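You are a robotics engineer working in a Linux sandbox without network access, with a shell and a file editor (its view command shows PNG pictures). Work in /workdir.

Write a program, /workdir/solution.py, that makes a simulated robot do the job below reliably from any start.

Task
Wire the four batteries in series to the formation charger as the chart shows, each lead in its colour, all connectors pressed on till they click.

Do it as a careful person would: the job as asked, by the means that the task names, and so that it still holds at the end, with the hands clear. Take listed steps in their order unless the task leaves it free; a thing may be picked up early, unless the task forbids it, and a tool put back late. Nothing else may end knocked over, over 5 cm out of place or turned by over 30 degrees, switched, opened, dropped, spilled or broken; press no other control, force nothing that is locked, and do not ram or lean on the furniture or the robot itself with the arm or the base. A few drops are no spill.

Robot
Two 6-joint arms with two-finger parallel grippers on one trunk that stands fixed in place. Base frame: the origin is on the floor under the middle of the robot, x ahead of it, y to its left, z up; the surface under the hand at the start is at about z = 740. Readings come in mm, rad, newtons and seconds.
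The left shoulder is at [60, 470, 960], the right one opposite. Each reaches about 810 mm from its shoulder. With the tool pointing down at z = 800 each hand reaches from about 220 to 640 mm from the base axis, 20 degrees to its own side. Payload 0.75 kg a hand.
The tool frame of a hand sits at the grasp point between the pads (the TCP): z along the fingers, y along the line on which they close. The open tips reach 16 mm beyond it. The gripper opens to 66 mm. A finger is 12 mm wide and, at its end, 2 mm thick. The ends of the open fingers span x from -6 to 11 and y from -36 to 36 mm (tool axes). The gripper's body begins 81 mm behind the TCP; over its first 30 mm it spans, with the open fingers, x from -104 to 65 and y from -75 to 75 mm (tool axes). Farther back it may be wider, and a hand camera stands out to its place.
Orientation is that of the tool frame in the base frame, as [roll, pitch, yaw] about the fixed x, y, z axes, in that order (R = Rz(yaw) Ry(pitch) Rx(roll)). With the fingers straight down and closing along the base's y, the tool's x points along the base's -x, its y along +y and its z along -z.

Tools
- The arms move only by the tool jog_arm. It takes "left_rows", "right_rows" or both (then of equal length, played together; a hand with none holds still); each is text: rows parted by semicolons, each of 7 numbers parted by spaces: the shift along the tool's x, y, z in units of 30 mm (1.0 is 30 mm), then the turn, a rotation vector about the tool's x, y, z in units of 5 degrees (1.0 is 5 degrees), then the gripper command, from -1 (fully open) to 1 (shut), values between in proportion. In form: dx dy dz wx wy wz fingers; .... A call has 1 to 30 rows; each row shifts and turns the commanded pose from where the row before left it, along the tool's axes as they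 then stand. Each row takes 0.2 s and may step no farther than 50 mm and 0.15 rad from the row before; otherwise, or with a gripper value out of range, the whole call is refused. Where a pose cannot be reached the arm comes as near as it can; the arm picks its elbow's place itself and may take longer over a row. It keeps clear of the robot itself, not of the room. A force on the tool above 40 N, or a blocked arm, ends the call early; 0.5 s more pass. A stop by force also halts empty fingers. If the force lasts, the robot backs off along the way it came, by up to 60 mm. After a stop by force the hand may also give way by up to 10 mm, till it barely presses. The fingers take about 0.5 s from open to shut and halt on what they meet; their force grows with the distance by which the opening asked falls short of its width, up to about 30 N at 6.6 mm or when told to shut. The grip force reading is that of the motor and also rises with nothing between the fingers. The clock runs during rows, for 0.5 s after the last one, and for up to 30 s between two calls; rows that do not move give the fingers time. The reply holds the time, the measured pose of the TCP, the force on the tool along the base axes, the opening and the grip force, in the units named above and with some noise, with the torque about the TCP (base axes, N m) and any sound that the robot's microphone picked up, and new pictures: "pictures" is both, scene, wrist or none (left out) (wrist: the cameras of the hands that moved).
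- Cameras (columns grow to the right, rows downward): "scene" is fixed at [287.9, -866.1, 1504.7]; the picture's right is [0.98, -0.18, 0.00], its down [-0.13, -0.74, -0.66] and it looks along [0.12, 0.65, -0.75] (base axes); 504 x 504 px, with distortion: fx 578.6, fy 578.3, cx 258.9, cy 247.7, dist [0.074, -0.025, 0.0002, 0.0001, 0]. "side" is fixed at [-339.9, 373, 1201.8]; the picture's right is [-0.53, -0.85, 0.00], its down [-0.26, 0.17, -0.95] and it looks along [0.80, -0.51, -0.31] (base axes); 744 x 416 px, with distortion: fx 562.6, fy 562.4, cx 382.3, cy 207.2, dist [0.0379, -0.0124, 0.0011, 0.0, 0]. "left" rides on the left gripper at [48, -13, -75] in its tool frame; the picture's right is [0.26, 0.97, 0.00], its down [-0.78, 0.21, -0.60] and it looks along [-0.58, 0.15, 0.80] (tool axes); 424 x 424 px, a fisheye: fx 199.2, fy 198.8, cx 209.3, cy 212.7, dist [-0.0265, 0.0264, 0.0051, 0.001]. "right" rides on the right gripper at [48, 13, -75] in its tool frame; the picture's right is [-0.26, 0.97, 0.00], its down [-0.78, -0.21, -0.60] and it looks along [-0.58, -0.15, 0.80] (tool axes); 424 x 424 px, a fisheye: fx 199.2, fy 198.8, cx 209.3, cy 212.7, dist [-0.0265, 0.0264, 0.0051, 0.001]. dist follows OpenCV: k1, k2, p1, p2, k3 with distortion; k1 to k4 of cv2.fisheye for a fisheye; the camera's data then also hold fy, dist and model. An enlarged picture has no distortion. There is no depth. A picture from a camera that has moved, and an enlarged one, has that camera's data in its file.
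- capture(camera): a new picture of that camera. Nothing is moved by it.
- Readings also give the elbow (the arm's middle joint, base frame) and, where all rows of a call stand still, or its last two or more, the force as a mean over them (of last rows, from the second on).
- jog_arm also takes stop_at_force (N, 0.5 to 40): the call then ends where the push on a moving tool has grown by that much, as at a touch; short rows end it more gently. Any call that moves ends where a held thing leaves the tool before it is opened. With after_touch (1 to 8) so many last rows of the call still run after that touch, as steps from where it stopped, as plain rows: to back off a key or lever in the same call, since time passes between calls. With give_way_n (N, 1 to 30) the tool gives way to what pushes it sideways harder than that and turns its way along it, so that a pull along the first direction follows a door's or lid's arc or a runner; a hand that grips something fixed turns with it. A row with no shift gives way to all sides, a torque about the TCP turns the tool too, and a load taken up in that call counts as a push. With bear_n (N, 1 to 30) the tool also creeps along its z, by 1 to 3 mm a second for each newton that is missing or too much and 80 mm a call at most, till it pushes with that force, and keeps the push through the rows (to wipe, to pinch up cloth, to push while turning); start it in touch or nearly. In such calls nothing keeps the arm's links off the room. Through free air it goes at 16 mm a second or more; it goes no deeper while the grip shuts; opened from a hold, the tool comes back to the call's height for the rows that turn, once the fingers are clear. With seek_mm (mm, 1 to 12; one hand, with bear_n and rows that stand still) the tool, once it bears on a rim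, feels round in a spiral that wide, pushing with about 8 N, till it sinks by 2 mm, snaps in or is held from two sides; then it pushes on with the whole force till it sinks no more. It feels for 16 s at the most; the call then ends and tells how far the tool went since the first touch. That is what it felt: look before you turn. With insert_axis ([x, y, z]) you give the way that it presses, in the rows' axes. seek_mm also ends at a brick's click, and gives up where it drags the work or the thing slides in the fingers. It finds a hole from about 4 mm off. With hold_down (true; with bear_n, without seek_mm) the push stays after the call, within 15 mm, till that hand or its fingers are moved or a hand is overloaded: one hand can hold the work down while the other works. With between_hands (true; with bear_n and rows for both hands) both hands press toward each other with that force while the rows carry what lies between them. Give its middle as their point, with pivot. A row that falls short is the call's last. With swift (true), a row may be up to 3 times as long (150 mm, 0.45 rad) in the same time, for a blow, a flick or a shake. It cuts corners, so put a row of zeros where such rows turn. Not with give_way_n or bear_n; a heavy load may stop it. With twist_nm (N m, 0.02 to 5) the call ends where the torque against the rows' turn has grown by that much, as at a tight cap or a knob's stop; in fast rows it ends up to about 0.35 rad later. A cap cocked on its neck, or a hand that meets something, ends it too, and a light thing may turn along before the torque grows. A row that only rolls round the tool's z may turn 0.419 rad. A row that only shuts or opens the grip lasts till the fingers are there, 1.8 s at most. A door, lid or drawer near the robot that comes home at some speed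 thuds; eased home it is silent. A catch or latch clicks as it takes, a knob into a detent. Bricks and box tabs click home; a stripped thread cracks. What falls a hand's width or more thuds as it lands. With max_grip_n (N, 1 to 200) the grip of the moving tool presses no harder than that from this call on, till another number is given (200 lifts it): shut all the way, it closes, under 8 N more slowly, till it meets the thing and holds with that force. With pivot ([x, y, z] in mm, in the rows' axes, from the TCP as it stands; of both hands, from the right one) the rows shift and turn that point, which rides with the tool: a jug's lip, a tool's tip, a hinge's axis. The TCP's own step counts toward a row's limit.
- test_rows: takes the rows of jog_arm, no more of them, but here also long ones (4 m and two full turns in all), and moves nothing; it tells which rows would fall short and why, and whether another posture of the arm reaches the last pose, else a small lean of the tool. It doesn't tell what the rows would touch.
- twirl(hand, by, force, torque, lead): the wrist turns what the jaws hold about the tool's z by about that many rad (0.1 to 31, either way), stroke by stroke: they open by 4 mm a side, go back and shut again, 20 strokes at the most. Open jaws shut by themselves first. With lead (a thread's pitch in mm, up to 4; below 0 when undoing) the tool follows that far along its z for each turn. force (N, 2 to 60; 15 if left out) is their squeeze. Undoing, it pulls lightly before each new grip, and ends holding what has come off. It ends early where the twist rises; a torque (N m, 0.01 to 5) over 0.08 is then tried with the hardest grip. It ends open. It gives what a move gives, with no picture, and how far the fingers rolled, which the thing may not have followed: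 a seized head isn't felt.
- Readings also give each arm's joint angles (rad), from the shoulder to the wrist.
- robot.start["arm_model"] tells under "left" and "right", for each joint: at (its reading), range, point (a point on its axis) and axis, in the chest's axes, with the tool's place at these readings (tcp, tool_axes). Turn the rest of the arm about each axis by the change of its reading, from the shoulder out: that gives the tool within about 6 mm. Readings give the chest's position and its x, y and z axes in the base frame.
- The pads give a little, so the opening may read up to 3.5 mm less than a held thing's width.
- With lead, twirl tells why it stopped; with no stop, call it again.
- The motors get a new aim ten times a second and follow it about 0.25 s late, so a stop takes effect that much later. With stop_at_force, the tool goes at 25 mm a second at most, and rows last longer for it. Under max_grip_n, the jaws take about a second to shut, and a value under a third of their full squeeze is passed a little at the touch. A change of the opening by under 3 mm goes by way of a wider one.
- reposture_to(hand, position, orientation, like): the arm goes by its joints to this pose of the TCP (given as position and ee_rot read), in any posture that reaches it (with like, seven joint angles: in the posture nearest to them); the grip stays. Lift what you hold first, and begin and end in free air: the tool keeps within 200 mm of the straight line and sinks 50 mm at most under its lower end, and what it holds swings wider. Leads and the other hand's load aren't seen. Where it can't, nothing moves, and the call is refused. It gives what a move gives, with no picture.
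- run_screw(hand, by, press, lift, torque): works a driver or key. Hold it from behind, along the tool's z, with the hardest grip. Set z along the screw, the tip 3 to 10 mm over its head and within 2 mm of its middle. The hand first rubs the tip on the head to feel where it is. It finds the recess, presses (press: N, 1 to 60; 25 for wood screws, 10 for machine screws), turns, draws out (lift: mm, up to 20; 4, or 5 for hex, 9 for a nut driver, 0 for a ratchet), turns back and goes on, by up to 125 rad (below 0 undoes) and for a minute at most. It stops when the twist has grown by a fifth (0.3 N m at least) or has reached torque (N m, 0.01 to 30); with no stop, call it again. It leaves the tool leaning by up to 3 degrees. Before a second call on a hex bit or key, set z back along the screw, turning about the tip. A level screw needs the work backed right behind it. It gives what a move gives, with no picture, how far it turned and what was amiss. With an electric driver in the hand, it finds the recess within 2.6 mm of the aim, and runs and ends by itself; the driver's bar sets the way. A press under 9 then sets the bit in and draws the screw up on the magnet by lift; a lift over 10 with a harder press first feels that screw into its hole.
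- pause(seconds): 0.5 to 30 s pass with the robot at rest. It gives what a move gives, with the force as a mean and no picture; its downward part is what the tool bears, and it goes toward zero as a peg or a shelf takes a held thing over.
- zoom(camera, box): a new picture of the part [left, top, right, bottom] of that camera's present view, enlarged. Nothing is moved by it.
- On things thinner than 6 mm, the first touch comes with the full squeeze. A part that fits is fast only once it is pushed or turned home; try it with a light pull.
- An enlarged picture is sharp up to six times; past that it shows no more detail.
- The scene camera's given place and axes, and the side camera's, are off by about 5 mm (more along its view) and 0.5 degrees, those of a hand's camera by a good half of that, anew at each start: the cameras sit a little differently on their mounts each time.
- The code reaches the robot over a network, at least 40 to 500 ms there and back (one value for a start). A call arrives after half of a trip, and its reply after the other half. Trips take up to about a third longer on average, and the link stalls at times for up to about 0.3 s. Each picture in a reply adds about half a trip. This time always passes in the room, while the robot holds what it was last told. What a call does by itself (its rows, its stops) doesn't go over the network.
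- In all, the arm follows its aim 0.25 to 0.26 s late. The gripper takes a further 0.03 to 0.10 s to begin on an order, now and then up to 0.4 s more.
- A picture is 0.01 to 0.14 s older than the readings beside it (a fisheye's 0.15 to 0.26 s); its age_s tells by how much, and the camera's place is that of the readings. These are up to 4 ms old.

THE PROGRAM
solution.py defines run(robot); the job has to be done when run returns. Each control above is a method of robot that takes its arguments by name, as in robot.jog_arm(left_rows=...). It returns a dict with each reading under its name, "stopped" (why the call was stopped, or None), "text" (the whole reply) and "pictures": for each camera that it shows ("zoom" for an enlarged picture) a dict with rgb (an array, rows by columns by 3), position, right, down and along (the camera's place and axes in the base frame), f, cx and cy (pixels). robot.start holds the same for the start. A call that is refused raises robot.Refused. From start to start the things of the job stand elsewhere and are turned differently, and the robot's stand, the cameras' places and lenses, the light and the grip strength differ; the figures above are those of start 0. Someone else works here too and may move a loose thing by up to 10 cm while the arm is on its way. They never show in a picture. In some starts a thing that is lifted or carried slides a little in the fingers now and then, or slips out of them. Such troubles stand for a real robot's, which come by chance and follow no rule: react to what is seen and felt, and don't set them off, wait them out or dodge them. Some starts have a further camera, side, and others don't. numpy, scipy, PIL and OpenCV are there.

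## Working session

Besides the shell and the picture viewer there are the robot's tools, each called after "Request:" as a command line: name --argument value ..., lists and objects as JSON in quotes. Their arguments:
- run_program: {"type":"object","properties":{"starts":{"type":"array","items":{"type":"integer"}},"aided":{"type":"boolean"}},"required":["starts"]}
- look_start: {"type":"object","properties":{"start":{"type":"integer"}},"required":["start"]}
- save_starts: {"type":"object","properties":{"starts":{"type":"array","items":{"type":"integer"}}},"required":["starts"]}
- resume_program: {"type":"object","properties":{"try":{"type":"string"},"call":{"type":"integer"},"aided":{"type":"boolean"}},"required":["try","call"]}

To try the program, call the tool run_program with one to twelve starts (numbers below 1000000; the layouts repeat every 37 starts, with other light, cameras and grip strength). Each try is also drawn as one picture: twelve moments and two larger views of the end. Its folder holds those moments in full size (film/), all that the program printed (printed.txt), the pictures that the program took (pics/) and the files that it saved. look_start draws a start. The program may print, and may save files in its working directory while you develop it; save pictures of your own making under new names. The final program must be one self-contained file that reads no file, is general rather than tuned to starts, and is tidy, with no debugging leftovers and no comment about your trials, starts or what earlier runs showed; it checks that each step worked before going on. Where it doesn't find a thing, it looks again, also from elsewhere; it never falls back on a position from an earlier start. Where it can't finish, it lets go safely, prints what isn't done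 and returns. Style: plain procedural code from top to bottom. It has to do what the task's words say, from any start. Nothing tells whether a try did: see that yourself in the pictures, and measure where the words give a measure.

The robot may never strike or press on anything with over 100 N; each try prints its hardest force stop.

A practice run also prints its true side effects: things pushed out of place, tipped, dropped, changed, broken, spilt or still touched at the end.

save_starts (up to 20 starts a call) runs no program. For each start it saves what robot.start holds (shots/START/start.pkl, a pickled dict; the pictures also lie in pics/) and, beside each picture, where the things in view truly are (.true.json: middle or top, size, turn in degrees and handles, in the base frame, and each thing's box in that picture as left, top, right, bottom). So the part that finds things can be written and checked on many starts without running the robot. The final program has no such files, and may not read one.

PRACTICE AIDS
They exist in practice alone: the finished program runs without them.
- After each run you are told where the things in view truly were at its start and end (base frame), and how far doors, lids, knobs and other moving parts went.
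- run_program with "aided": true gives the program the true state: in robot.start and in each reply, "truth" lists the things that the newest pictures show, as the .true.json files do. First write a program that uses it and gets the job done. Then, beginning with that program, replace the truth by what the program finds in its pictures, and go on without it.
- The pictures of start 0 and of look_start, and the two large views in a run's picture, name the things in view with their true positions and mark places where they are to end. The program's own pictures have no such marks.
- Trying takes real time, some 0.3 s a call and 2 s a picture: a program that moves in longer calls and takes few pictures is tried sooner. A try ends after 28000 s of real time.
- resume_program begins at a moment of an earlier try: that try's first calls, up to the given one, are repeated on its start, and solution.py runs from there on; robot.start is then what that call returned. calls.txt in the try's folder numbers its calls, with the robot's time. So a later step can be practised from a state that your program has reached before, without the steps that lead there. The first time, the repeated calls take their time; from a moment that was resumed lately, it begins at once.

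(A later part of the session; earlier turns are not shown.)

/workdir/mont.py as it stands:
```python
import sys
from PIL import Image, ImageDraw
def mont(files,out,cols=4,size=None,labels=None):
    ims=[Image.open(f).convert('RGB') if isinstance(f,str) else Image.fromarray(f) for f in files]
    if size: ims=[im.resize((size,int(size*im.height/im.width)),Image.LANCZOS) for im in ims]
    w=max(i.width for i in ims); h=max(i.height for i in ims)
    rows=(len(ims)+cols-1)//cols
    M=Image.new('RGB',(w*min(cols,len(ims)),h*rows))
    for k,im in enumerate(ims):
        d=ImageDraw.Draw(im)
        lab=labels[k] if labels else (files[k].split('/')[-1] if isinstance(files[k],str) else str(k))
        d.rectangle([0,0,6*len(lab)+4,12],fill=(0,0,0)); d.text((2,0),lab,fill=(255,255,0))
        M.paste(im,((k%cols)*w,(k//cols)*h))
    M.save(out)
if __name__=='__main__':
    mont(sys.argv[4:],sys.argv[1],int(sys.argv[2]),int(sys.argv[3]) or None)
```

Request:
run_program --starts '[18,33,9]' --aided true

```text
start 18: the program ran to its end; ended at 70 s after 36 calls; force stops 0; side effects: none; picture: runs/008_start18/film.png
truly, at the start (base frame, mm): red lead middle [382.0, 241.0, 749.0]; red connector middle [274.0, 216.0, 756.0], turned 62.0 degrees; red connector middle [478.0, 261.0, 756.0], turned -96.0 degrees; black lead middle [346.0, -329.0, 750.0]; black connector middle [274.0, -374.0, 756.0], turned 135.0 degrees; black connector middle [479.0, -329.0, 756.0], turned 170.0 degrees; black lead middle [399.0, -416.0, 755.0]; black connector middle [283.0, -428.0, 756.0], turned -71.0 degrees; black connector middle [488.0, -385.0, 756.0], turned -6.0 degrees; black lead middle [420.0, -480.0, 751.0]; black connector middle [328.0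, -494.0, 756.0], turned -161.0 degrees; black connector middle [502.0, -487.0, 756.0], turned 13.0 degrees; blue lead middle [406.0, 312.0, 753.0]; blue connector middle [284.0, 273.0, 756.0], turned 9.0 degrees; blue connector middle [489.0, 315.0, 756.0], turned -34.0 degrees
truly, at the end (base frame, mm): red lead middle [412.0, 201.0, 821.0]; red connector middle [366.0, 115.0, 852.0], turned 105.0 degrees; red connector middle [482.0, 260.0, 751.0], turned -98.0 degrees; black lead middle [346.0, -329.0, 750.0]; black connector middle [274.0, -374.0, 756.0], turned 135.0 degrees; black connector middle [479.0, -329.0, 756.0], turned 170.0 degrees; black lead middle [399.0, -416.0, 755.0]; black connector middle [283.0, -428.0, 756.0], turned -71.0 degrees; black connector middle [488.0, -385.0, 756.0], turned -6.0 degrees; black lead middle [420.0, -480.0, 751.0]; black connector middle [328.0, -494.0, 756.0], turned -161.0 degrees; black connector middle [502.0, -487.0, 756.0], turned 13.0 degrees; blue lead middle [406.0, 312.0, 753.0]; blue connector middle [284.0, 273.0, 756.0], turned 9.0 degrees; blue connector middle [489.0, 315.0, 756.0], turned -34.0 degrees; knurled thumb nut middle [350.0, -590.0, 750.0], turned -90.0 degrees
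 [22.0, 22.0, 33.0], 'yaw': 106.0, 'tilt': 1, 'foot_top_z': [843.0, 876.0]}]
 31.0 cmd [358. 120. 856.] [359.9, 115.8, 871.8] [3.14, 0.031, 2.093] F [-2.6, 2.1, 14.6] w 20.7 33.1 None []
[-2.09, 2.09, 14.41] [{'name': 'red connector', 'centre': [362.0, 116.0, 859.0], 'size': [22.0, 22.0, 33.0], 'yaw': 106.0, 'tilt': 3, 'foot_top_z': [842.0, 876.0]}]
 32.4 cmd [358. 120. 853.] [360.7, 114.4, 871.3] [3.138, 0.04, 2.092] F [0.4, 0.1, 16.4] w 20.7 32.9 None []
[-0.85, 0.93, 15.62] [{'name': 'red connector', 'centre': [363.0, 114.0, 859.0], 'size': [22.0, 22.0, 33.0], 'yaw': 106.0, 'tilt': 7, 'foot_top_z': [841.0, 877.0]}]
 33.7 cmd [358. 120. 850.] [363.3, 113.6, 868.4] [3.134, 0.049, 2.092] F [1.4, -0.9, 12.5] w 20.9 33.4 None []
[0.68, -0.88, 15.85] [{'name': 'red connector', 'centre': [366.0, 113.0, 857.0], 'size': [22.0, 22.0, 33.0], 'yaw': 105.0, 'tilt': 18, 'foot_top_z': [837.0, 876.0]}]
 35.0 cmd [358. 120. 847.] [363.4, 115.0, 863.4] [3.135, 0.04, 2.094] F [2.0, -1.9, 14.5] w 20.7 33.3 None []
[2.67, -1.51, 14.49] [{'name': 'red connector', 'centre': [365.0, 115.0, 852.0], 'size': [22.0, 22.0, 33.0], 'yaw': 105.0, 'tilt': 20, 'foot_top_z': [832.0, 872.0]}]
 36.4 cmd [358. 120. 844.] [363.6, 114.9, 862.9] [3.134, 0.045, 2.095] F [2.1, -1.2, 17.9] w 20.7 32.8 None []
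[2.24, -0.32, 17.68] [{'name': 'red connector', 'centre': [366.0, 115.0, 851.0], 'size': [22.0, 22.0, 33.0], 'yaw': 104.0, 'tilt': 21, 'foot_top_z': [831.0, 871.0]}]
 37.7 cmd [358. 120. 841.] [363.7, 114.6, 862.7] [3.135, 0.047, 2.094] F [-2.2, 2.2, 20.5] w 20.7 33.6 None []
[-0.43, 2.6, 19.25] [{'name': 'red connector', 'centre': [366.0, 115.0, 851.0], 'size': [22.0, 22.0, 33.0], 'yaw': 104.0, 'tilt': 22, 'foot_top_z': [831.0, 871.0]}]
 39.1 cmd [358. 120. 838.] [364.0, 114.5, 862.1] [3.133, 0.051, 2.094] F [-1.4, 3.0, 21.9] w 20.7 33.2 None []
[-2.68, 4.09, 21.7] [{'name': 'red connector', 'centre': [366.0, 114.0, 851.0], 'size': [22.0, 22.0, 33.0], 'yaw': 104.0, 'tilt': 23, 'foot_top_z': [831.0, 871.0]}]
     {'centre': [366.0, 115.0, 852.0], 'size': [22.0, 22.0, 33.0], 'yaw': 105.0, 'tilt': 21, 'foot_top_z': [832.0, 872.0]}
     {'centre': [482.0, 260.0, 751.0], 'size': [22.0, 22.0, 33.0], 'yaw': -98.0, 'tilt': 90, 'foot_top_z': [738.0, 764.0]}
     {'centre': [366.0, 115.0, 852.0], 'size': [22.0, 22.0, 33.0], 'yaw': 105.0, 'tilt': 21, 'foot_top_z': [832.0, 872.0]}
     {'centre': [482.0, 260.0, 751.0], 'size': [22.0, 22.0, 33.0], 'yaw': -98.0, 'tilt': 90, 'foot_top_z': [738.0, 764.0]}

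start 33: the program ran to its end; ended at 19 s after 16 calls; force stops 0; side effects: none; picture: runs/008_start33/film.png
truly, at the start (base frame, mm): red lead middle [454.0, 194.0, 751.0]; red connector middle [376.0, 165.0, 756.0], turned -122.0 degrees; red connector middle [578.0, 212.0, 756.0], turned -154.0 degrees; black lead middle [517.0, -443.0, 758.0]; black connector middle [514.0, -349.0, 756.0], turned 8.0 degrees; black connector middle [441.0, -518.0, 756.0], turned -31.0 degrees; black lead middle [475.0, -456.0, 753.0]; black connector middle [384.0, -480.0, 756.0], turned 147.0 degrees; black connector middle [589.0, -433.0, 756.0], turned -93.0 degrees; black lead middle [471.0, -463.0, 749.0]; black connector middle [374.0, -533.0, 756.0], turned 40.0 degrees; black connector middle [579.0, -489.0, 756.0], turned 151.0 degrees; blue lead middle [481.0, 242.0, 757.0]; blue connector middle [383.0, 221.0, 756.0], turned -109.0 degrees; blue connector middle [589.0, 265.0, 756.0], turned 102.0 degrees; knurled thumb nut middle [450.0, -640.0, 750.0], turned -90.0 degrees
truly, at the end (base frame, mm): red lead middle [454.0, 194.0, 751.0]; red connector middle [376.0, 165.0, 756.0], turned -122.0 degrees; red connector middle [578.0, 212.0, 756.0], turned -154.0 degrees; black lead middle [517.0, -443.0, 758.0]; black connector middle [514.0, -349.0, 756.0], turned 8.0 degrees; black connector middle [441.0, -518.0, 756.0], turned -31.0 degrees; black lead middle [475.0, -456.0, 753.0]; black connector middle [384.0, -480.0, 756.0], turned 147.0 degrees; black connector middle [589.0, -433.0, 756.0], turned -93.0 degrees; black lead middle [471.0, -463.0, 749.0]; black connector middle [374.0, -533.0, 756.0], turned 40.0 degrees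; black connector middle [579.0, -489.0, 756.0], turned 151.0 degrees; blue lead middle [481.0, 242.0, 757.0]; blue connector middle [383.0, 221.0, 756.0], turned -109.0 degrees; blue connector middle [589.0, 265.0, 756.0], turned 102.0 degrees; red-tipped plate group middle [715.0, 550.0, 873.0], turned 0.0 degrees

start 9: the program ran to its end; ended at 20 s after 16 calls; force stops 0; side effects: none; picture: runs/008_start9/film.png
truly, at the start (base frame, mm): red lead middle [662.0, 220.0, 750.0]; red connector middle [607.0, 210.0, 756.0], turned -81.0 degrees; red connector middle [660.0, 235.0, 756.0], turned 99.0 degrees; black lead middle [347.0, -430.0, 753.0]; black connector middle [274.0, -474.0, 756.0], turned 148.0 degrees; black connector middle [479.0, -429.0, 756.0], turned 154.0 degrees; black lead middle [360.0, -460.0, 750.0]; black connector middle [368.0, -487.0, 756.0], turned 153.0 degrees; black connector middle [376.0, -551.0, 756.0], turned 83.0 degrees; black lead middle [512.0, -504.0, 753.0]; black connector middle [520.0, -603.0, 756.0], turned -150.0 degrees; black connector middle [506.0, -392.0, 756.0], turned 0.0 degrees; blue lead middle [376.0, 206.0, 749.0]; blue connector middle [284.0, 171.0, 756.0], turned 77.0 degrees; blue connector middle [488.0, 216.0, 756.0], turned -128.0 degrees
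truly, at the end (base frame, mm): red lead middle [662.0, 220.0, 750.0]; red connector middle [607.0, 210.0, 756.0], turned -81.0 degrees; red connector middle [660.0, 235.0, 756.0], turned 99.0 degrees; black lead middle [347.0, -430.0, 753.0]; black connector middle [274.0, -474.0, 756.0], turned 148.0 degrees; black connector middle [479.0, -429.0, 756.0], turned 154.0 degrees; black lead middle [360.0, -460.0, 750.0]; black connector middle [368.0, -487.0, 756.0], turned 153.0 degrees; black connector middle [376.0, -551.0, 756.0], turned 83.0 degrees; black lead middle [512.0, -504.0, 753.0]; black connector middle [520.0, -603.0, 756.0], turned -150.0 degrees; black connector middle [506.0, -392.0, 756.0], turned 0.0 degrees; blue lead middle [376.0, 206.0, 749.0]; blue connector middle [284.0, 171.0, 756.0], turned 77.0 degrees; blue connector middle [488.0, 216.0, 756.0], turned -128.0 degrees; red-tipped plate group middle [615.0, 500.0, 873.0], turned 0.0 degrees
```

```bash
cd /workdir; cut -c1-190 runs/008_start18/printed.txt | sed "s/'size': \[22.0, 22.0, 33.0\],//; s/'name': 'red connector',//"; python3 mont.py view/a.png 4 500 $(ls runs/008_start18/pics/*zoom.png) $(ls runs/008_start33/pics/*zoom.png)
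```

```text
 11.8 cmd [276. 222. 762.] [277.6, 214.9, 773.2] [3.121, 0.021, 1.407] F [-6.8, 5.8, 23.6] w 44.5 0.0 None []
 13.1 cmd [276. 222. 762.] [276.6, 216.0, 769.1] [3.126, 0.016, 1.401] F [0.3, -0.8, 12.2] w 20.7 33.0 None []
 19.6 cmd [360. 120. 881.] [358.7, 121.2, 883.1] [-3.138, 0.008, 2.092] F [-5.5, 4.3, -0.6] w 20.7 33.5 None []
     {'centre': [361.0, 121.0, 870.0],  'yaw': 106.0, 'tilt': 1, 'foot_top_z': [853.0, 887.0]}
     {'centre': [475.0, 262.0, 757.0],  'yaw': -100.0, 'tilt': 4, 'foot_top_z': [740.0, 775.0]}
 20.7 cmd [359. 119. 877.] [358.5, 120.0, 880.3] [-3.138, 0.008, 2.092] F [-0.7, 2.4, -0.1] w 20.7 33.1 None []
     {'centre': [360.0, 120.0, 868.0],  'yaw': 106.0, 'tilt': 1, 'foot_top_z': [851.0, 884.0]}
     {'centre': [492.0, 269.0, 757.0],  'yaw': -89.0, 'tilt': 62, 'foot_top_z': [736.0, 779.0]}
 21.8 cmd [359. 119. 875.] [359.0, 119.5, 880.0] [-3.14, 0.012, 2.093] F [-1.7, 1.2, 0.9] w 20.7 32.8 None []
     {'centre': [361.0, 119.0, 867.0],  'yaw': 106.0, 'tilt': 1, 'foot_top_z': [850.0, 884.0]}
     {'centre': [483.0, 260.0, 751.0],  'yaw': -97.0, 'tilt': 90, 'foot_top_z': [738.0, 764.0]}
 23.0 cmd [358. 120. 874.] [358.9, 119.2, 879.4] [-3.14, 0.012, 2.093] F [1.4, -1.2, 0.8] w 20.7 33.6 None []
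     {'centre': [361.0, 119.0, 866.0],  'yaw': 106.0, 'tilt': 1, 'foot_top_z': [850.0, 883.0]}
     {'centre': [483.0, 260.0, 751.0],  'yaw': -97.0, 'tilt': 90, 'foot_top_z': [738.0, 764.0]}
 24.3 cmd [358. 120. 871.] [358.6, 118.7, 877.8] [-3.14, 0.016, 2.093] F [0.1, 0.6, 1.5] w 20.7 32.7 None []
[0.35, -0.07, 1.43] [{ 'centre': [360.0, 118.0, 865.0],  'yaw': 106.0, 'tilt': 1, 'foot_top_z': [848.0, 882.0]}]
 25.7 cmd [358. 120. 868.] [358.5, 118.4, 875.2] [-3.141, 0.017, 2.093] F [1.2, -0.9, 1.9] w 20.7 32.6 None []
[0.54, -0.83, 1.23] [{ 'centre': [361.0, 118.0, 862.0],  'yaw': 106.0, 'tilt': 1, 'foot_top_z': [846.0, 879.0]}]
 27.0 cmd [358. 120. 865.] [358.7, 118.2, 872.5] [-3.141, 0.017, 2.093] F [1.3, -1.6, 9.4] w 20.7 32.9 None []
[1.0, -0.67, 7.12] [{ 'centre': [361.0, 118.0, 860.0],  'yaw': 106.0, 'tilt': 1, 'foot_top_z': [843.0, 876.0]}]
 28.4 cmd [358. 120. 862.] [358.8, 118.1, 872.5] [-3.141, 0.019, 2.092] F [-2.3, 2.7, 11.7] w 20.7 32.7 None []
[-1.7, 2.64, 11.36] [{ 'centre': [361.0, 118.0, 860.0],  'yaw': 106.0, 'tilt': 1, 'foot_top_z': [843.0, 876.0]}]
 29.7 cmd [358. 120. 859.] [359.4, 116.6, 872.1] [3.14, 0.026, 2.095] F [-1.3, 1.1, 13.0] w 20.7 33.2 None []
[-1.69, 2.2, 12.43] [{ 'centre': [362.0, 116.0, 859.0],  'yaw': 106.0, 'tilt': 1, 'foot_top_z': [843.0, 876.0]}]
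 31.0 cmd [358. 120. 856.] [359.9, 115.8, 871.8] [3.14, 0.031, 2.093] F [-2.6, 2.1, 14.6] w 20.7 33.1 None []
[-2.09, 2.09, 14.41] [{ 'centre': [362.0, 116.0, 859.0],  'yaw': 106.0, 'tilt': 3, 'foot_top_z': [842.0, 876.0]}]
 32.4 cmd [358. 120. 853.] [360.7, 114.4, 871.3] [3.138, 0.04, 2.092] F [0.4, 0.1, 16.4] w 20.7 32.9 None []
[-0.85, 0.93, 15.62] [{ 'centre': [363.0, 114.0, 859.0],  'yaw': 106.0, 'tilt': 7, 'foot_top_z': [841.0, 877.0]}]
 33.7 cmd [358. 120. 850.] [363.3, 113.6, 868.4] [3.134, 0.049, 2.092] F [1.4, -0.9, 12.5] w 20.9 33.4 None []
[0.68, -0.88, 15.85] [{ 'centre': [366.0, 113.0, 857.0],  'yaw': 105.0, 'tilt': 18, 'foot_top_z': [837.0, 876.0]}]
 35.0 cmd [358. 120. 847.] [363.4, 115.0, 863.4] [3.135, 0.04, 2.094] F [2.0, -1.9, 14.5] w 20.7 33.3 None []
[2.67, -1.51, 14.49] [{ 'centre': [365.0, 115.0, 852.0],  'yaw': 105.0, 'tilt': 20, 'foot_top_z': [832.0, 872.0]}]
 36.4 cmd [358. 120. 844.] [363.6, 114.9, 862.9] [3.134, 0.045, 2.095] F [2.1, -1.2, 17.9] w 20.7 32.8 None []
[2.24, -0.32, 17.68] [{ 'centre': [366.0, 115.0, 851.0],  'yaw': 104.0, 'tilt': 21, 'foot_top_z': [831.0, 871.0]}]
 37.7 cmd [358. 120. 841.] [363.7, 114.6, 862.7] [3.135, 0.047, 2.094] F [-2.2, 2.2, 20.5] w 20.7 33.6 None []
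[-0.43, 2.6, 19.25] [{ 'centre': [366.0, 115.0, 851.0],  'yaw': 104.0, 'tilt': 22, 'foot_top_z': [831.0, 871.0]}]
 39.1 cmd [358. 120. 838.] [364.0, 114.5, 862.1] [3.133, 0.051, 2.094] F [-1.4, 3.0, 21.9] w 20.7 33.2 None []
[-2.68, 4.09, 21.7] [{ 'centre': [366.0, 114.0, 851.0],  'yaw': 104.0, 'tilt': 23, 'foot_top_z': [831.0, 871.0]}]
     {'centre': [366.0, 115.0, 852.0],  'yaw': 105.0, 'tilt': 21, 'foot_top_z': [832.0, 872.0]}
     {'centre': [482.0, 260.0, 751.0],  'yaw': -98.0, 'tilt': 90, 'foot_top_z': [738.0, 764.0]}
     {'centre': [366.0, 115.0, 852.0],  'yaw': 105.0, 'tilt': 21, 'foot_top_z': [832.0, 872.0]}
     {'centre': [482.0, 260.0, 751.0],  'yaw': -98.0, 'tilt': 90, 'foot_top_z': [738.0, 764.0]}
```

View /workdir/view/a.png

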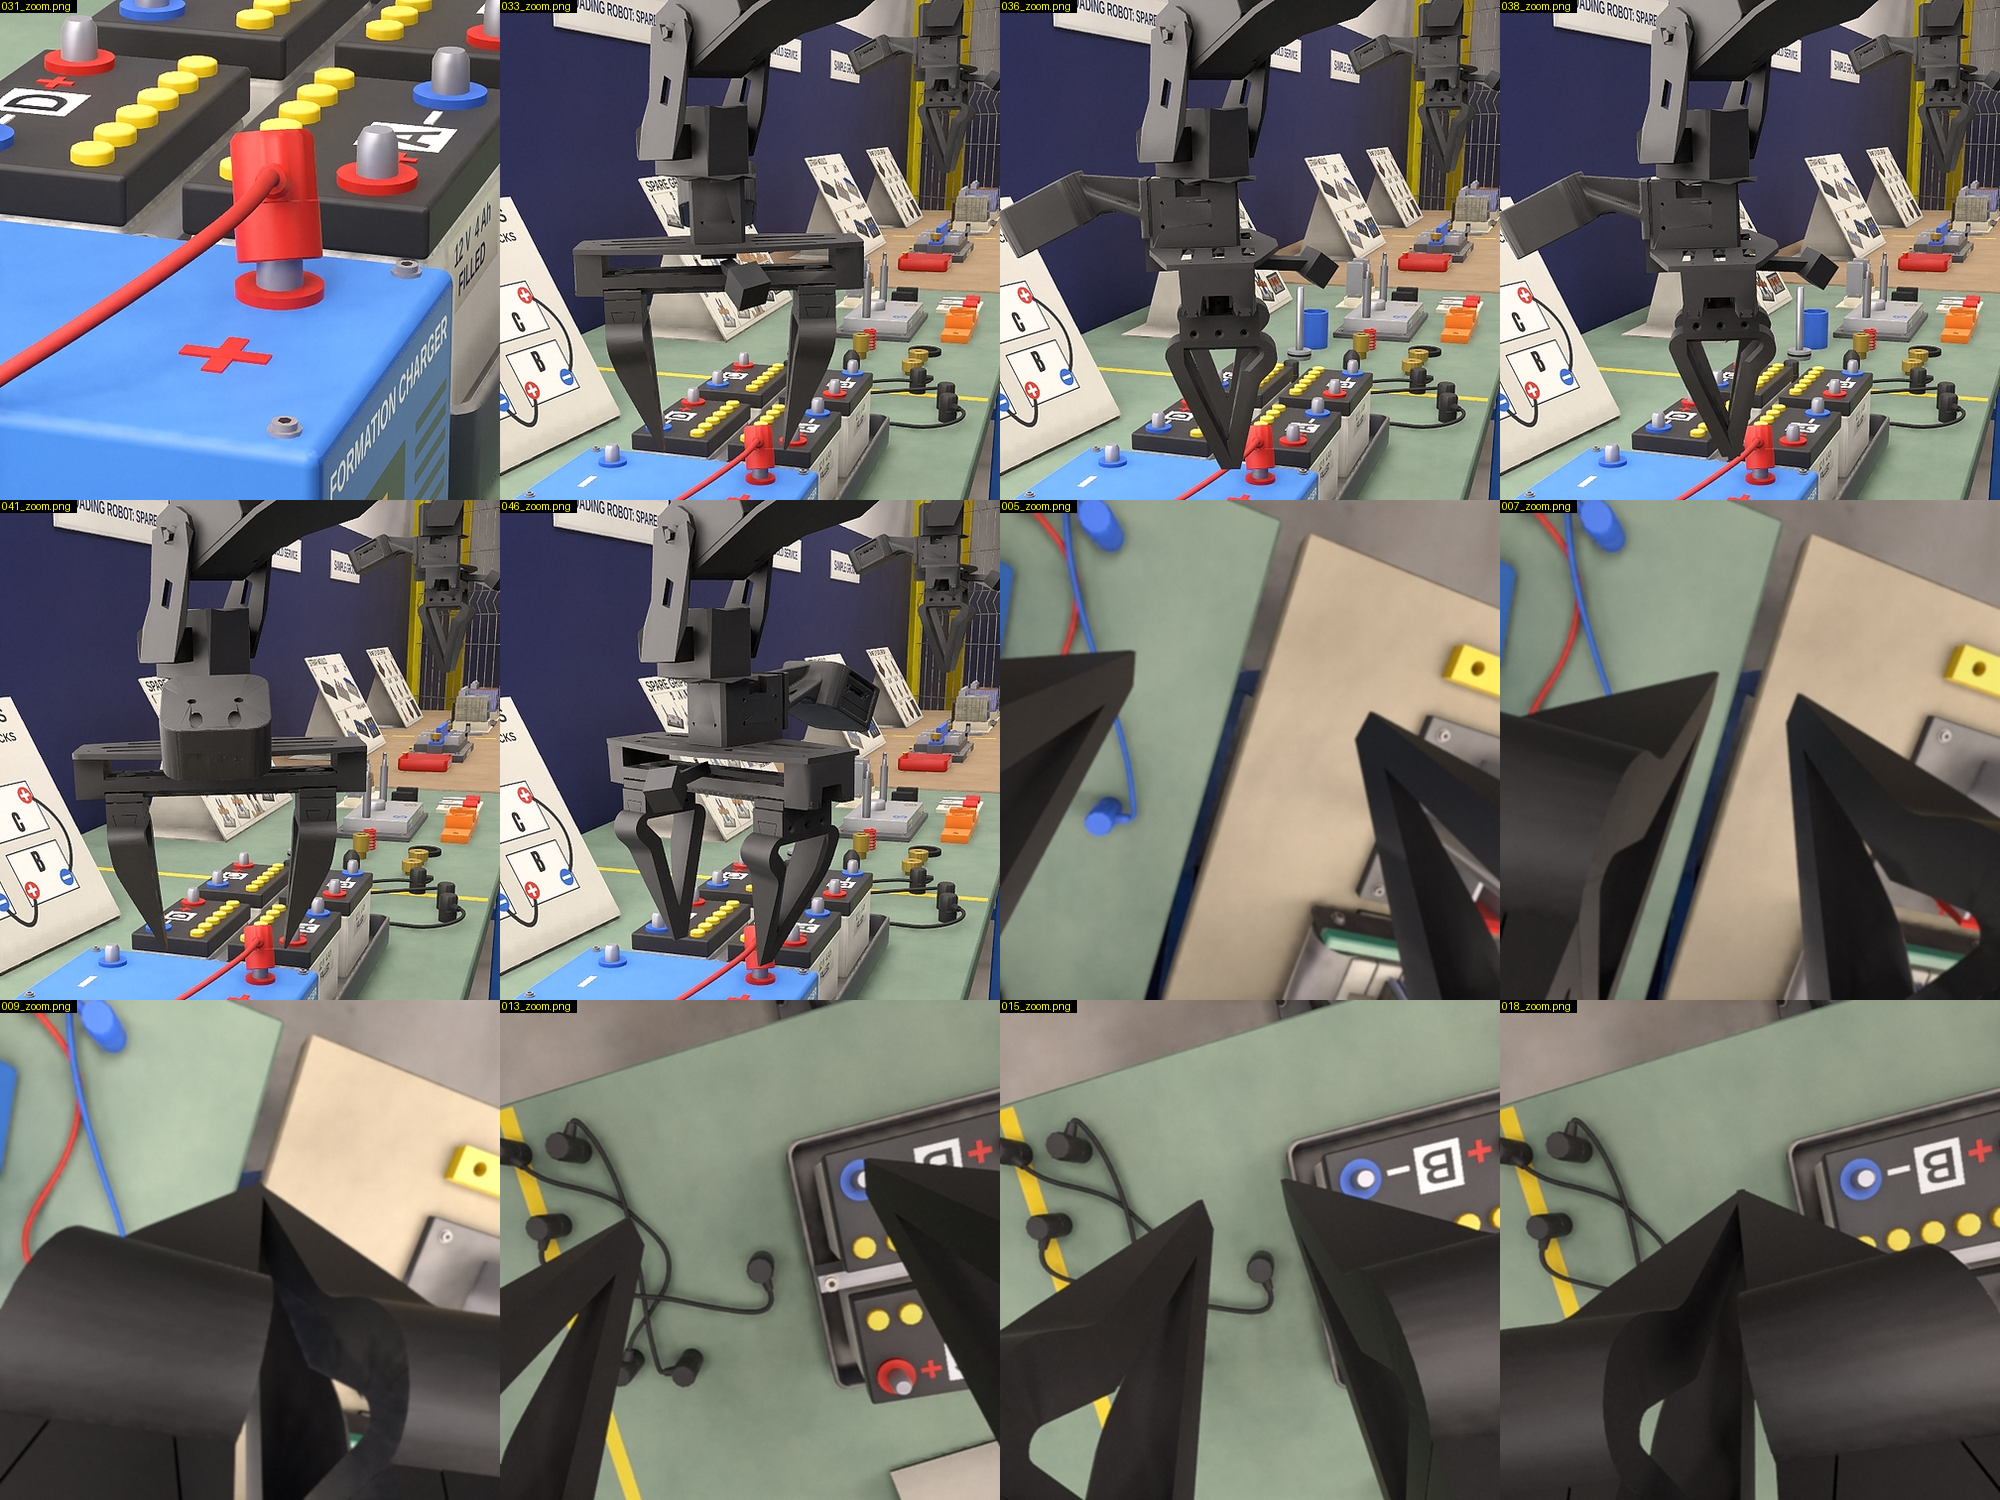

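```bash
cd /workdir && ls -la && cat cam.py kin.py lib0.py && cat exp.py && ls runs
```

```text
total 236
drwxr-xr-x  7 agent agent   4096 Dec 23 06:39 .
drwxr-xr-x 22 root  root    4096 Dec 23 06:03 ..
-rw-r--r--  1 agent agent 136439 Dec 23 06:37 calobs.pkl
-rw-r--r--  1 agent agent   1949 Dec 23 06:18 cam.py
-rw-r--r--  1 agent agent   1876 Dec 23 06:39 exp.py
-rw-r--r--  1 agent agent   1122 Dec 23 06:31 kin.py
-rw-r--r--  1 agent agent   1926 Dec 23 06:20 lib0.py
-rw-r--r--  1 agent agent    863 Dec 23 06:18 m1.py
-rw-r--r--  1 agent agent   1150 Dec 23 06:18 m2.py
-rw-r--r--  1 agent agent    801 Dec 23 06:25 m3.py
-rw-r--r--  1 agent agent   1001 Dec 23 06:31 m4.py
-rw-r--r--  1 agent agent    220 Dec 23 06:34 m5.py
-rw-r--r--  1 agent agent   2941 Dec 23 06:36 m6.py
-rw-r--r--  1 agent agent    492 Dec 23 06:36 m7.py
-rw-r--r--  1 agent agent   1716 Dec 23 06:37 m8.py
-rw-r--r--  1 agent agent    625 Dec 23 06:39 m9.py
-rw-r--r--  1 agent agent    854 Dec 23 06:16 mont.py
drwxr-xr-x  2 agent agent   4096 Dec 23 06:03 pics
drwxr-xr-x 13 agent agent   4096 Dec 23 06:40 runs
-rw-r--r--  1 agent agent    720 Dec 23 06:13 sheet.py
drwxr-xr-x 42 agent agent   4096 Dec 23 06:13 shots
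-rw-r--r--  1 agent agent   4924 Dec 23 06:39 solution.py
drwxr-xr-x  3 agent agent   4096 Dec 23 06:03 start0
-rw-r--r--  1 agent agent    765 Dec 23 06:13 tr.py
drwxr-xr-x  2 agent agent   4096 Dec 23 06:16 view
import numpy as np, cv2, json, pickle
from PIL import Image
from scipy.spatial.transform import Rotation as Rot
np.set_printoptions(precision=2,suppress=True,linewidth=200)
def loadpic(f):
    p=json.load(open(f.replace('.png','.json'))); p={k:(np.array(v,float) if isinstance(v,list) else v) for k,v in p.items()}
    p['rgb']=np.array(Image.open(f).convert('RGB')); return p
def load(i): return pickle.load(open(f'/workdir/shots/{i}/start.pkl','rb'))
def axes(p): return np.array([p['right'],p['down'],p['along']])
def project(p,X):
    c=(np.asarray(X,float)-p['position'])@axes(p).T
    m=p.get('model'); fy=p.get('fy',p['f'])
    if m=='fisheye':
        r=np.hypot(c[...,0],c[...,1])+1e-9; t=np.arctan2(r,c[...,2]); k=p['dist']
        s=t*(1+k[0]*t**2+k[1]*t**4+k[2]*t**6+k[3]*t**8)/r; x=c[...,0]*s;y=c[...,1]*s
    else:
        x=c[...,0]/c[...,2];y=c[...,1]/c[...,2]
        if m=='radial':
            k=p['dist'];r2=x*x+y*y;s=1+k[0]*r2+k[1]*r2*r2
            x,y=x*s+2*k[2]*x*y+k[3]*(r2+2*x*x),y*s+k[2]*(r2+2*y*y)+2*k[3]*x*y
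    return np.stack([p['f']*x+p['cx'],fy*y+p['cy']],-1)
def rays(p,uv):
    uv=np.asarray(uv,float); x=(uv[...,0]-p['cx'])/p['f']; y=(uv[...,1]-p['cy'])/p.get('fy',p['f']); m=p.get('model')
    if m=='fisheye':
        k=p['dist']; d=np.hypot(x,y)+1e-9; t=d.copy()
        for _ in range(8): t=t-(t*(1+k[0]*t**2+k[1]*t**4+k[2]*t**6+k[3]*t**8)-d)/(1+3*k[0]*t**2+5*k[1]*t**4+7*k[2]*t**6+9*k[3]*t**8)
        c=np.stack([x/d*np.sin(t),y/d*np.sin(t),np.cos(t)],-1)
    else:
        if m=='radial':
            k=p['dist'];x0,y0=x,y
            for _ in range(8):
                r2=x*x+y*y;s=1+k[0]*r2+k[1]*r2*r2
                x,y=(x0-2*k[2]*x*y-k[3]*(r2+2*x*x))/s,(y0-k[2]*(r2+2*y*y)-2*k[3]*x*y)/s
        c=np.stack([x,y,np.ones_like(x)],-1); c/=np.linalg.norm(c,axis=-1,keepdims=True)
    return c@axes(p)
def onplane(p,uv,z):
    d=rays(p,uv); return p['position']+d*((z-p['position'][2])/d[...,2])[...,None]
import numpy as np
from scipy.spatial.transform import Rotation as Rot
SIDE={'left':-1,'right':1}
SH={'left':np.array([60.,470,960]),'right':np.array([60.,-470,960])}
LO=np.array([-3.054,-1.815,0.035,-3.054,-1.832,-3.054]); HI=np.array([3.054,1.221,3.106,3.054,2.199,3.054])
def rz(a): c,s=np.cos(a),np.sin(a); return np.array([[c,-s,0],[s,c,0],[0,0,1]])
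def ry(a): c,s=np.cos(a),np.sin(a); return np.array([[c,0,s],[0,1,0],[-s,0,c]])
def fk(h,q):
    s=SIDE[h]; A=rz(s*q[0])@ry(q[1]); B=A@ry(q[2]); R=B@rz(s*q[3])@ry(q[4])@rz(s*q[5])
    return SH[h]+A@[60,0,300]+B[:,2]*300+R[:,2]*199.7,R
def ik(h,p,R):
    s=SIDE[h]; w=p-R[:,2]*199.7-SH[h]; az=np.arctan2(w[1],w[0]); r=np.hypot(w[0],w[1]); d=np.hypot(r,w[2]); u=np.hypot(60,300)
    c=(d*d-u*u-300**2)/(2*u*300)
    if abs(c)>1: return None
    e=np.arccos(c); a=np.arctan2(r,w[2])-np.arctan2(300*np.sin(e),u+300*np.cos(e)); o=np.arctan2(60,300)
    q1=a-o; q2=e+o; M=(rz(az)@ry(q1+q2)).T@R
    return np.array([s*az,q1,q2,s*np.arctan2(M[1,2],M[0,2]),np.arccos(M[2,2]),s*np.arctan2(M[2,1],-M[2,0])])
def joints(r,h): return np.delete(np.array(r[h+'_joint angles']),2)
import numpy as np, pickle, cv2
from scipy.spatial.transform import Rotation as Rot
np.set_printoptions(precision=2,suppress=True,linewidth=200)
S={}
DOWN=np.diag([-1.,1,-1])
def Rz(a): return Rot.from_euler('z',a,degrees=True).as_matrix()
def Ry(a): return Rot.from_euler('y',a,degrees=True).as_matrix()
def Rx(a): return Rot.from_euler('x',a,degrees=True).as_matrix()
def ori(yaw,tilt): return Rz(yaw)@Ry(-tilt)@DOWN
def pose(h): r=S['r']; return np.array(r[h+'_position']), Rot.from_euler('xyz',r[h+'_ee_rot']).as_matrix()
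def init(robot):
    S['robot']=robot; S['r']=robot.start
    for h in('left','right'): S[h]=pose(h); S['g'+h]=-1 if robot.start[h+'_width']>60 else 1
def move(h,p1=None,R1=None,g=None,step=30,astep=0.1,hold=1,**kw):
    p0,R0=S[h]
    p1=p0 if p1 is None else np.array(p1,float); R1=R0 if R1 is None else R1
    if g is None: g=S['g'+h]
    S['g'+h]=g
    rv=Rot.from_matrix(R0.T@R1).as_rotvec()
    n=int(max(1,np.ceil(np.linalg.norm(p1-p0)/step),np.ceil(np.linalg.norm(rv)/astep)))
    out=[];R=R0
    for k in range(n):
        d=R.T@(p1-p0)/n/30; w=rv/n/np.radians(5)
        out.append(' '.join(f'{v:.4f}' for v in [*d,*w,g])); R=R@Rot.from_rotvec(rv/n).as_matrix()
    out+= [f'0 0 0 0 0 0 {g}']*hold
    for k in range(0,len(out),30):
        r=S['robot'].jog_arm(**{h+'_rows':';'.join(out[k:k+30])},**kw); S['r']=r
        if r['stopped']: break
    S[h]=(p1,R1)
    if r['stopped']: print('STOPPED',r['stopped']); S[h]=pose(h)
    return r
def show(h,tag=''):
    r=S['r']; print(tag,r['time'],'cmd',S[h][0],r[h+'_position'],r[h+'_ee_rot'],'F',r[h+'_ft_force'],'w',r[h+'_width'],r[h+'_finger_force'],r['stopped'],[k for k in r if 'sound' in k or 'click' in k])
def cons(r,col): return [t for t in r['truth'] if t['name']==col+' connector']
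def tshow(r,col):
    for t in r['truth']:
        if t['name']==col+' connector': print('    ',{k:v for k,v in t.items() if k not in('name','box')})
def run(robot):
    init(robot); r=robot.start; h='left'
    key=round(float(r['pictures']['scene']['position'][0]),1)
    move('right',[300,-400,1050],DOWN)
    if key==157.8:
        c=np.array([274,216,756.]); R=ori(-100,0)
        move(h,[330,300,950],DOWN)
        r=move(h,c+[0,0,100],R,g=-0.4)
        r=move(h,c+[2,6,6],R,step=15); show(h)
        r=move(h,g=1); show(h)
        r=move(h,c+[20,0,120],step=10)
        P=np.array([360,120,866.])
        r=move(h,P+[0,0,15],ori(-60,0),step=10,pictures='wrist'); show(h); tshow(r,'red')
        for k in range(3):
            t=[t for t in cons(r,'red') if t['centre'][2]>800][0]
            r=move(h,S[h][0]+(P-t['centre']),step=10,pictures='wrist'); show(h); tshow(r,'red')
        for k in range(12):
            r=move(h,S[h][0]+[0,0,-3],hold=2,pictures='wrist'); show(h); print(r['left_mean force'],[t for t in cons(r,'red') if t['centre'][2]>800])
            if 'click' in r['text']: print(r['text']); break
        r=move(h,g=-0.4,pictures='wrist'); tshow(r,'red')
        r=move(h,S[h][0]+[0,0,100],pictures='both'); tshow(r,'red')
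        robot.zoom(camera='scene',box=[230,230,330,330])
        log=[]
        for yaw in (-70,20,110,-160):
          for g in((-1,0.33) if yaw==20 else (-1,)):
            R=ori(yaw if yaw!=-160 else -115,0)
            if yaw==-160: move(h,None,ori(0,0))
            r=move(h,[330,300,930],R,g=g,hold=4)
            z=robot.zoom(camera='scene',box=[130,0,430,300]); log.append((r,z))
        pickle.dump(log,open('grip.pkl','wb'))
    else:
        log=[]
        for h in('left','right'):
          move(h,[470,-330*SIDE[h],950],ori(0,-25))
          for g in(-1,0.33,1):
            r=move(h,g=g,hold=5,pictures='wrist'); z=robot.zoom(camera=h,box=[100,100,320,320]); log.append((h,r,z))
        pickle.dump(log,open('fing.pkl','wb'))
        robot.capture(camera='scene')
003_start18
004_start33
005_start18
006_start18
007_start1
007_start18
007_start33
007_start9
008_start18
008_start33
008_start9
```

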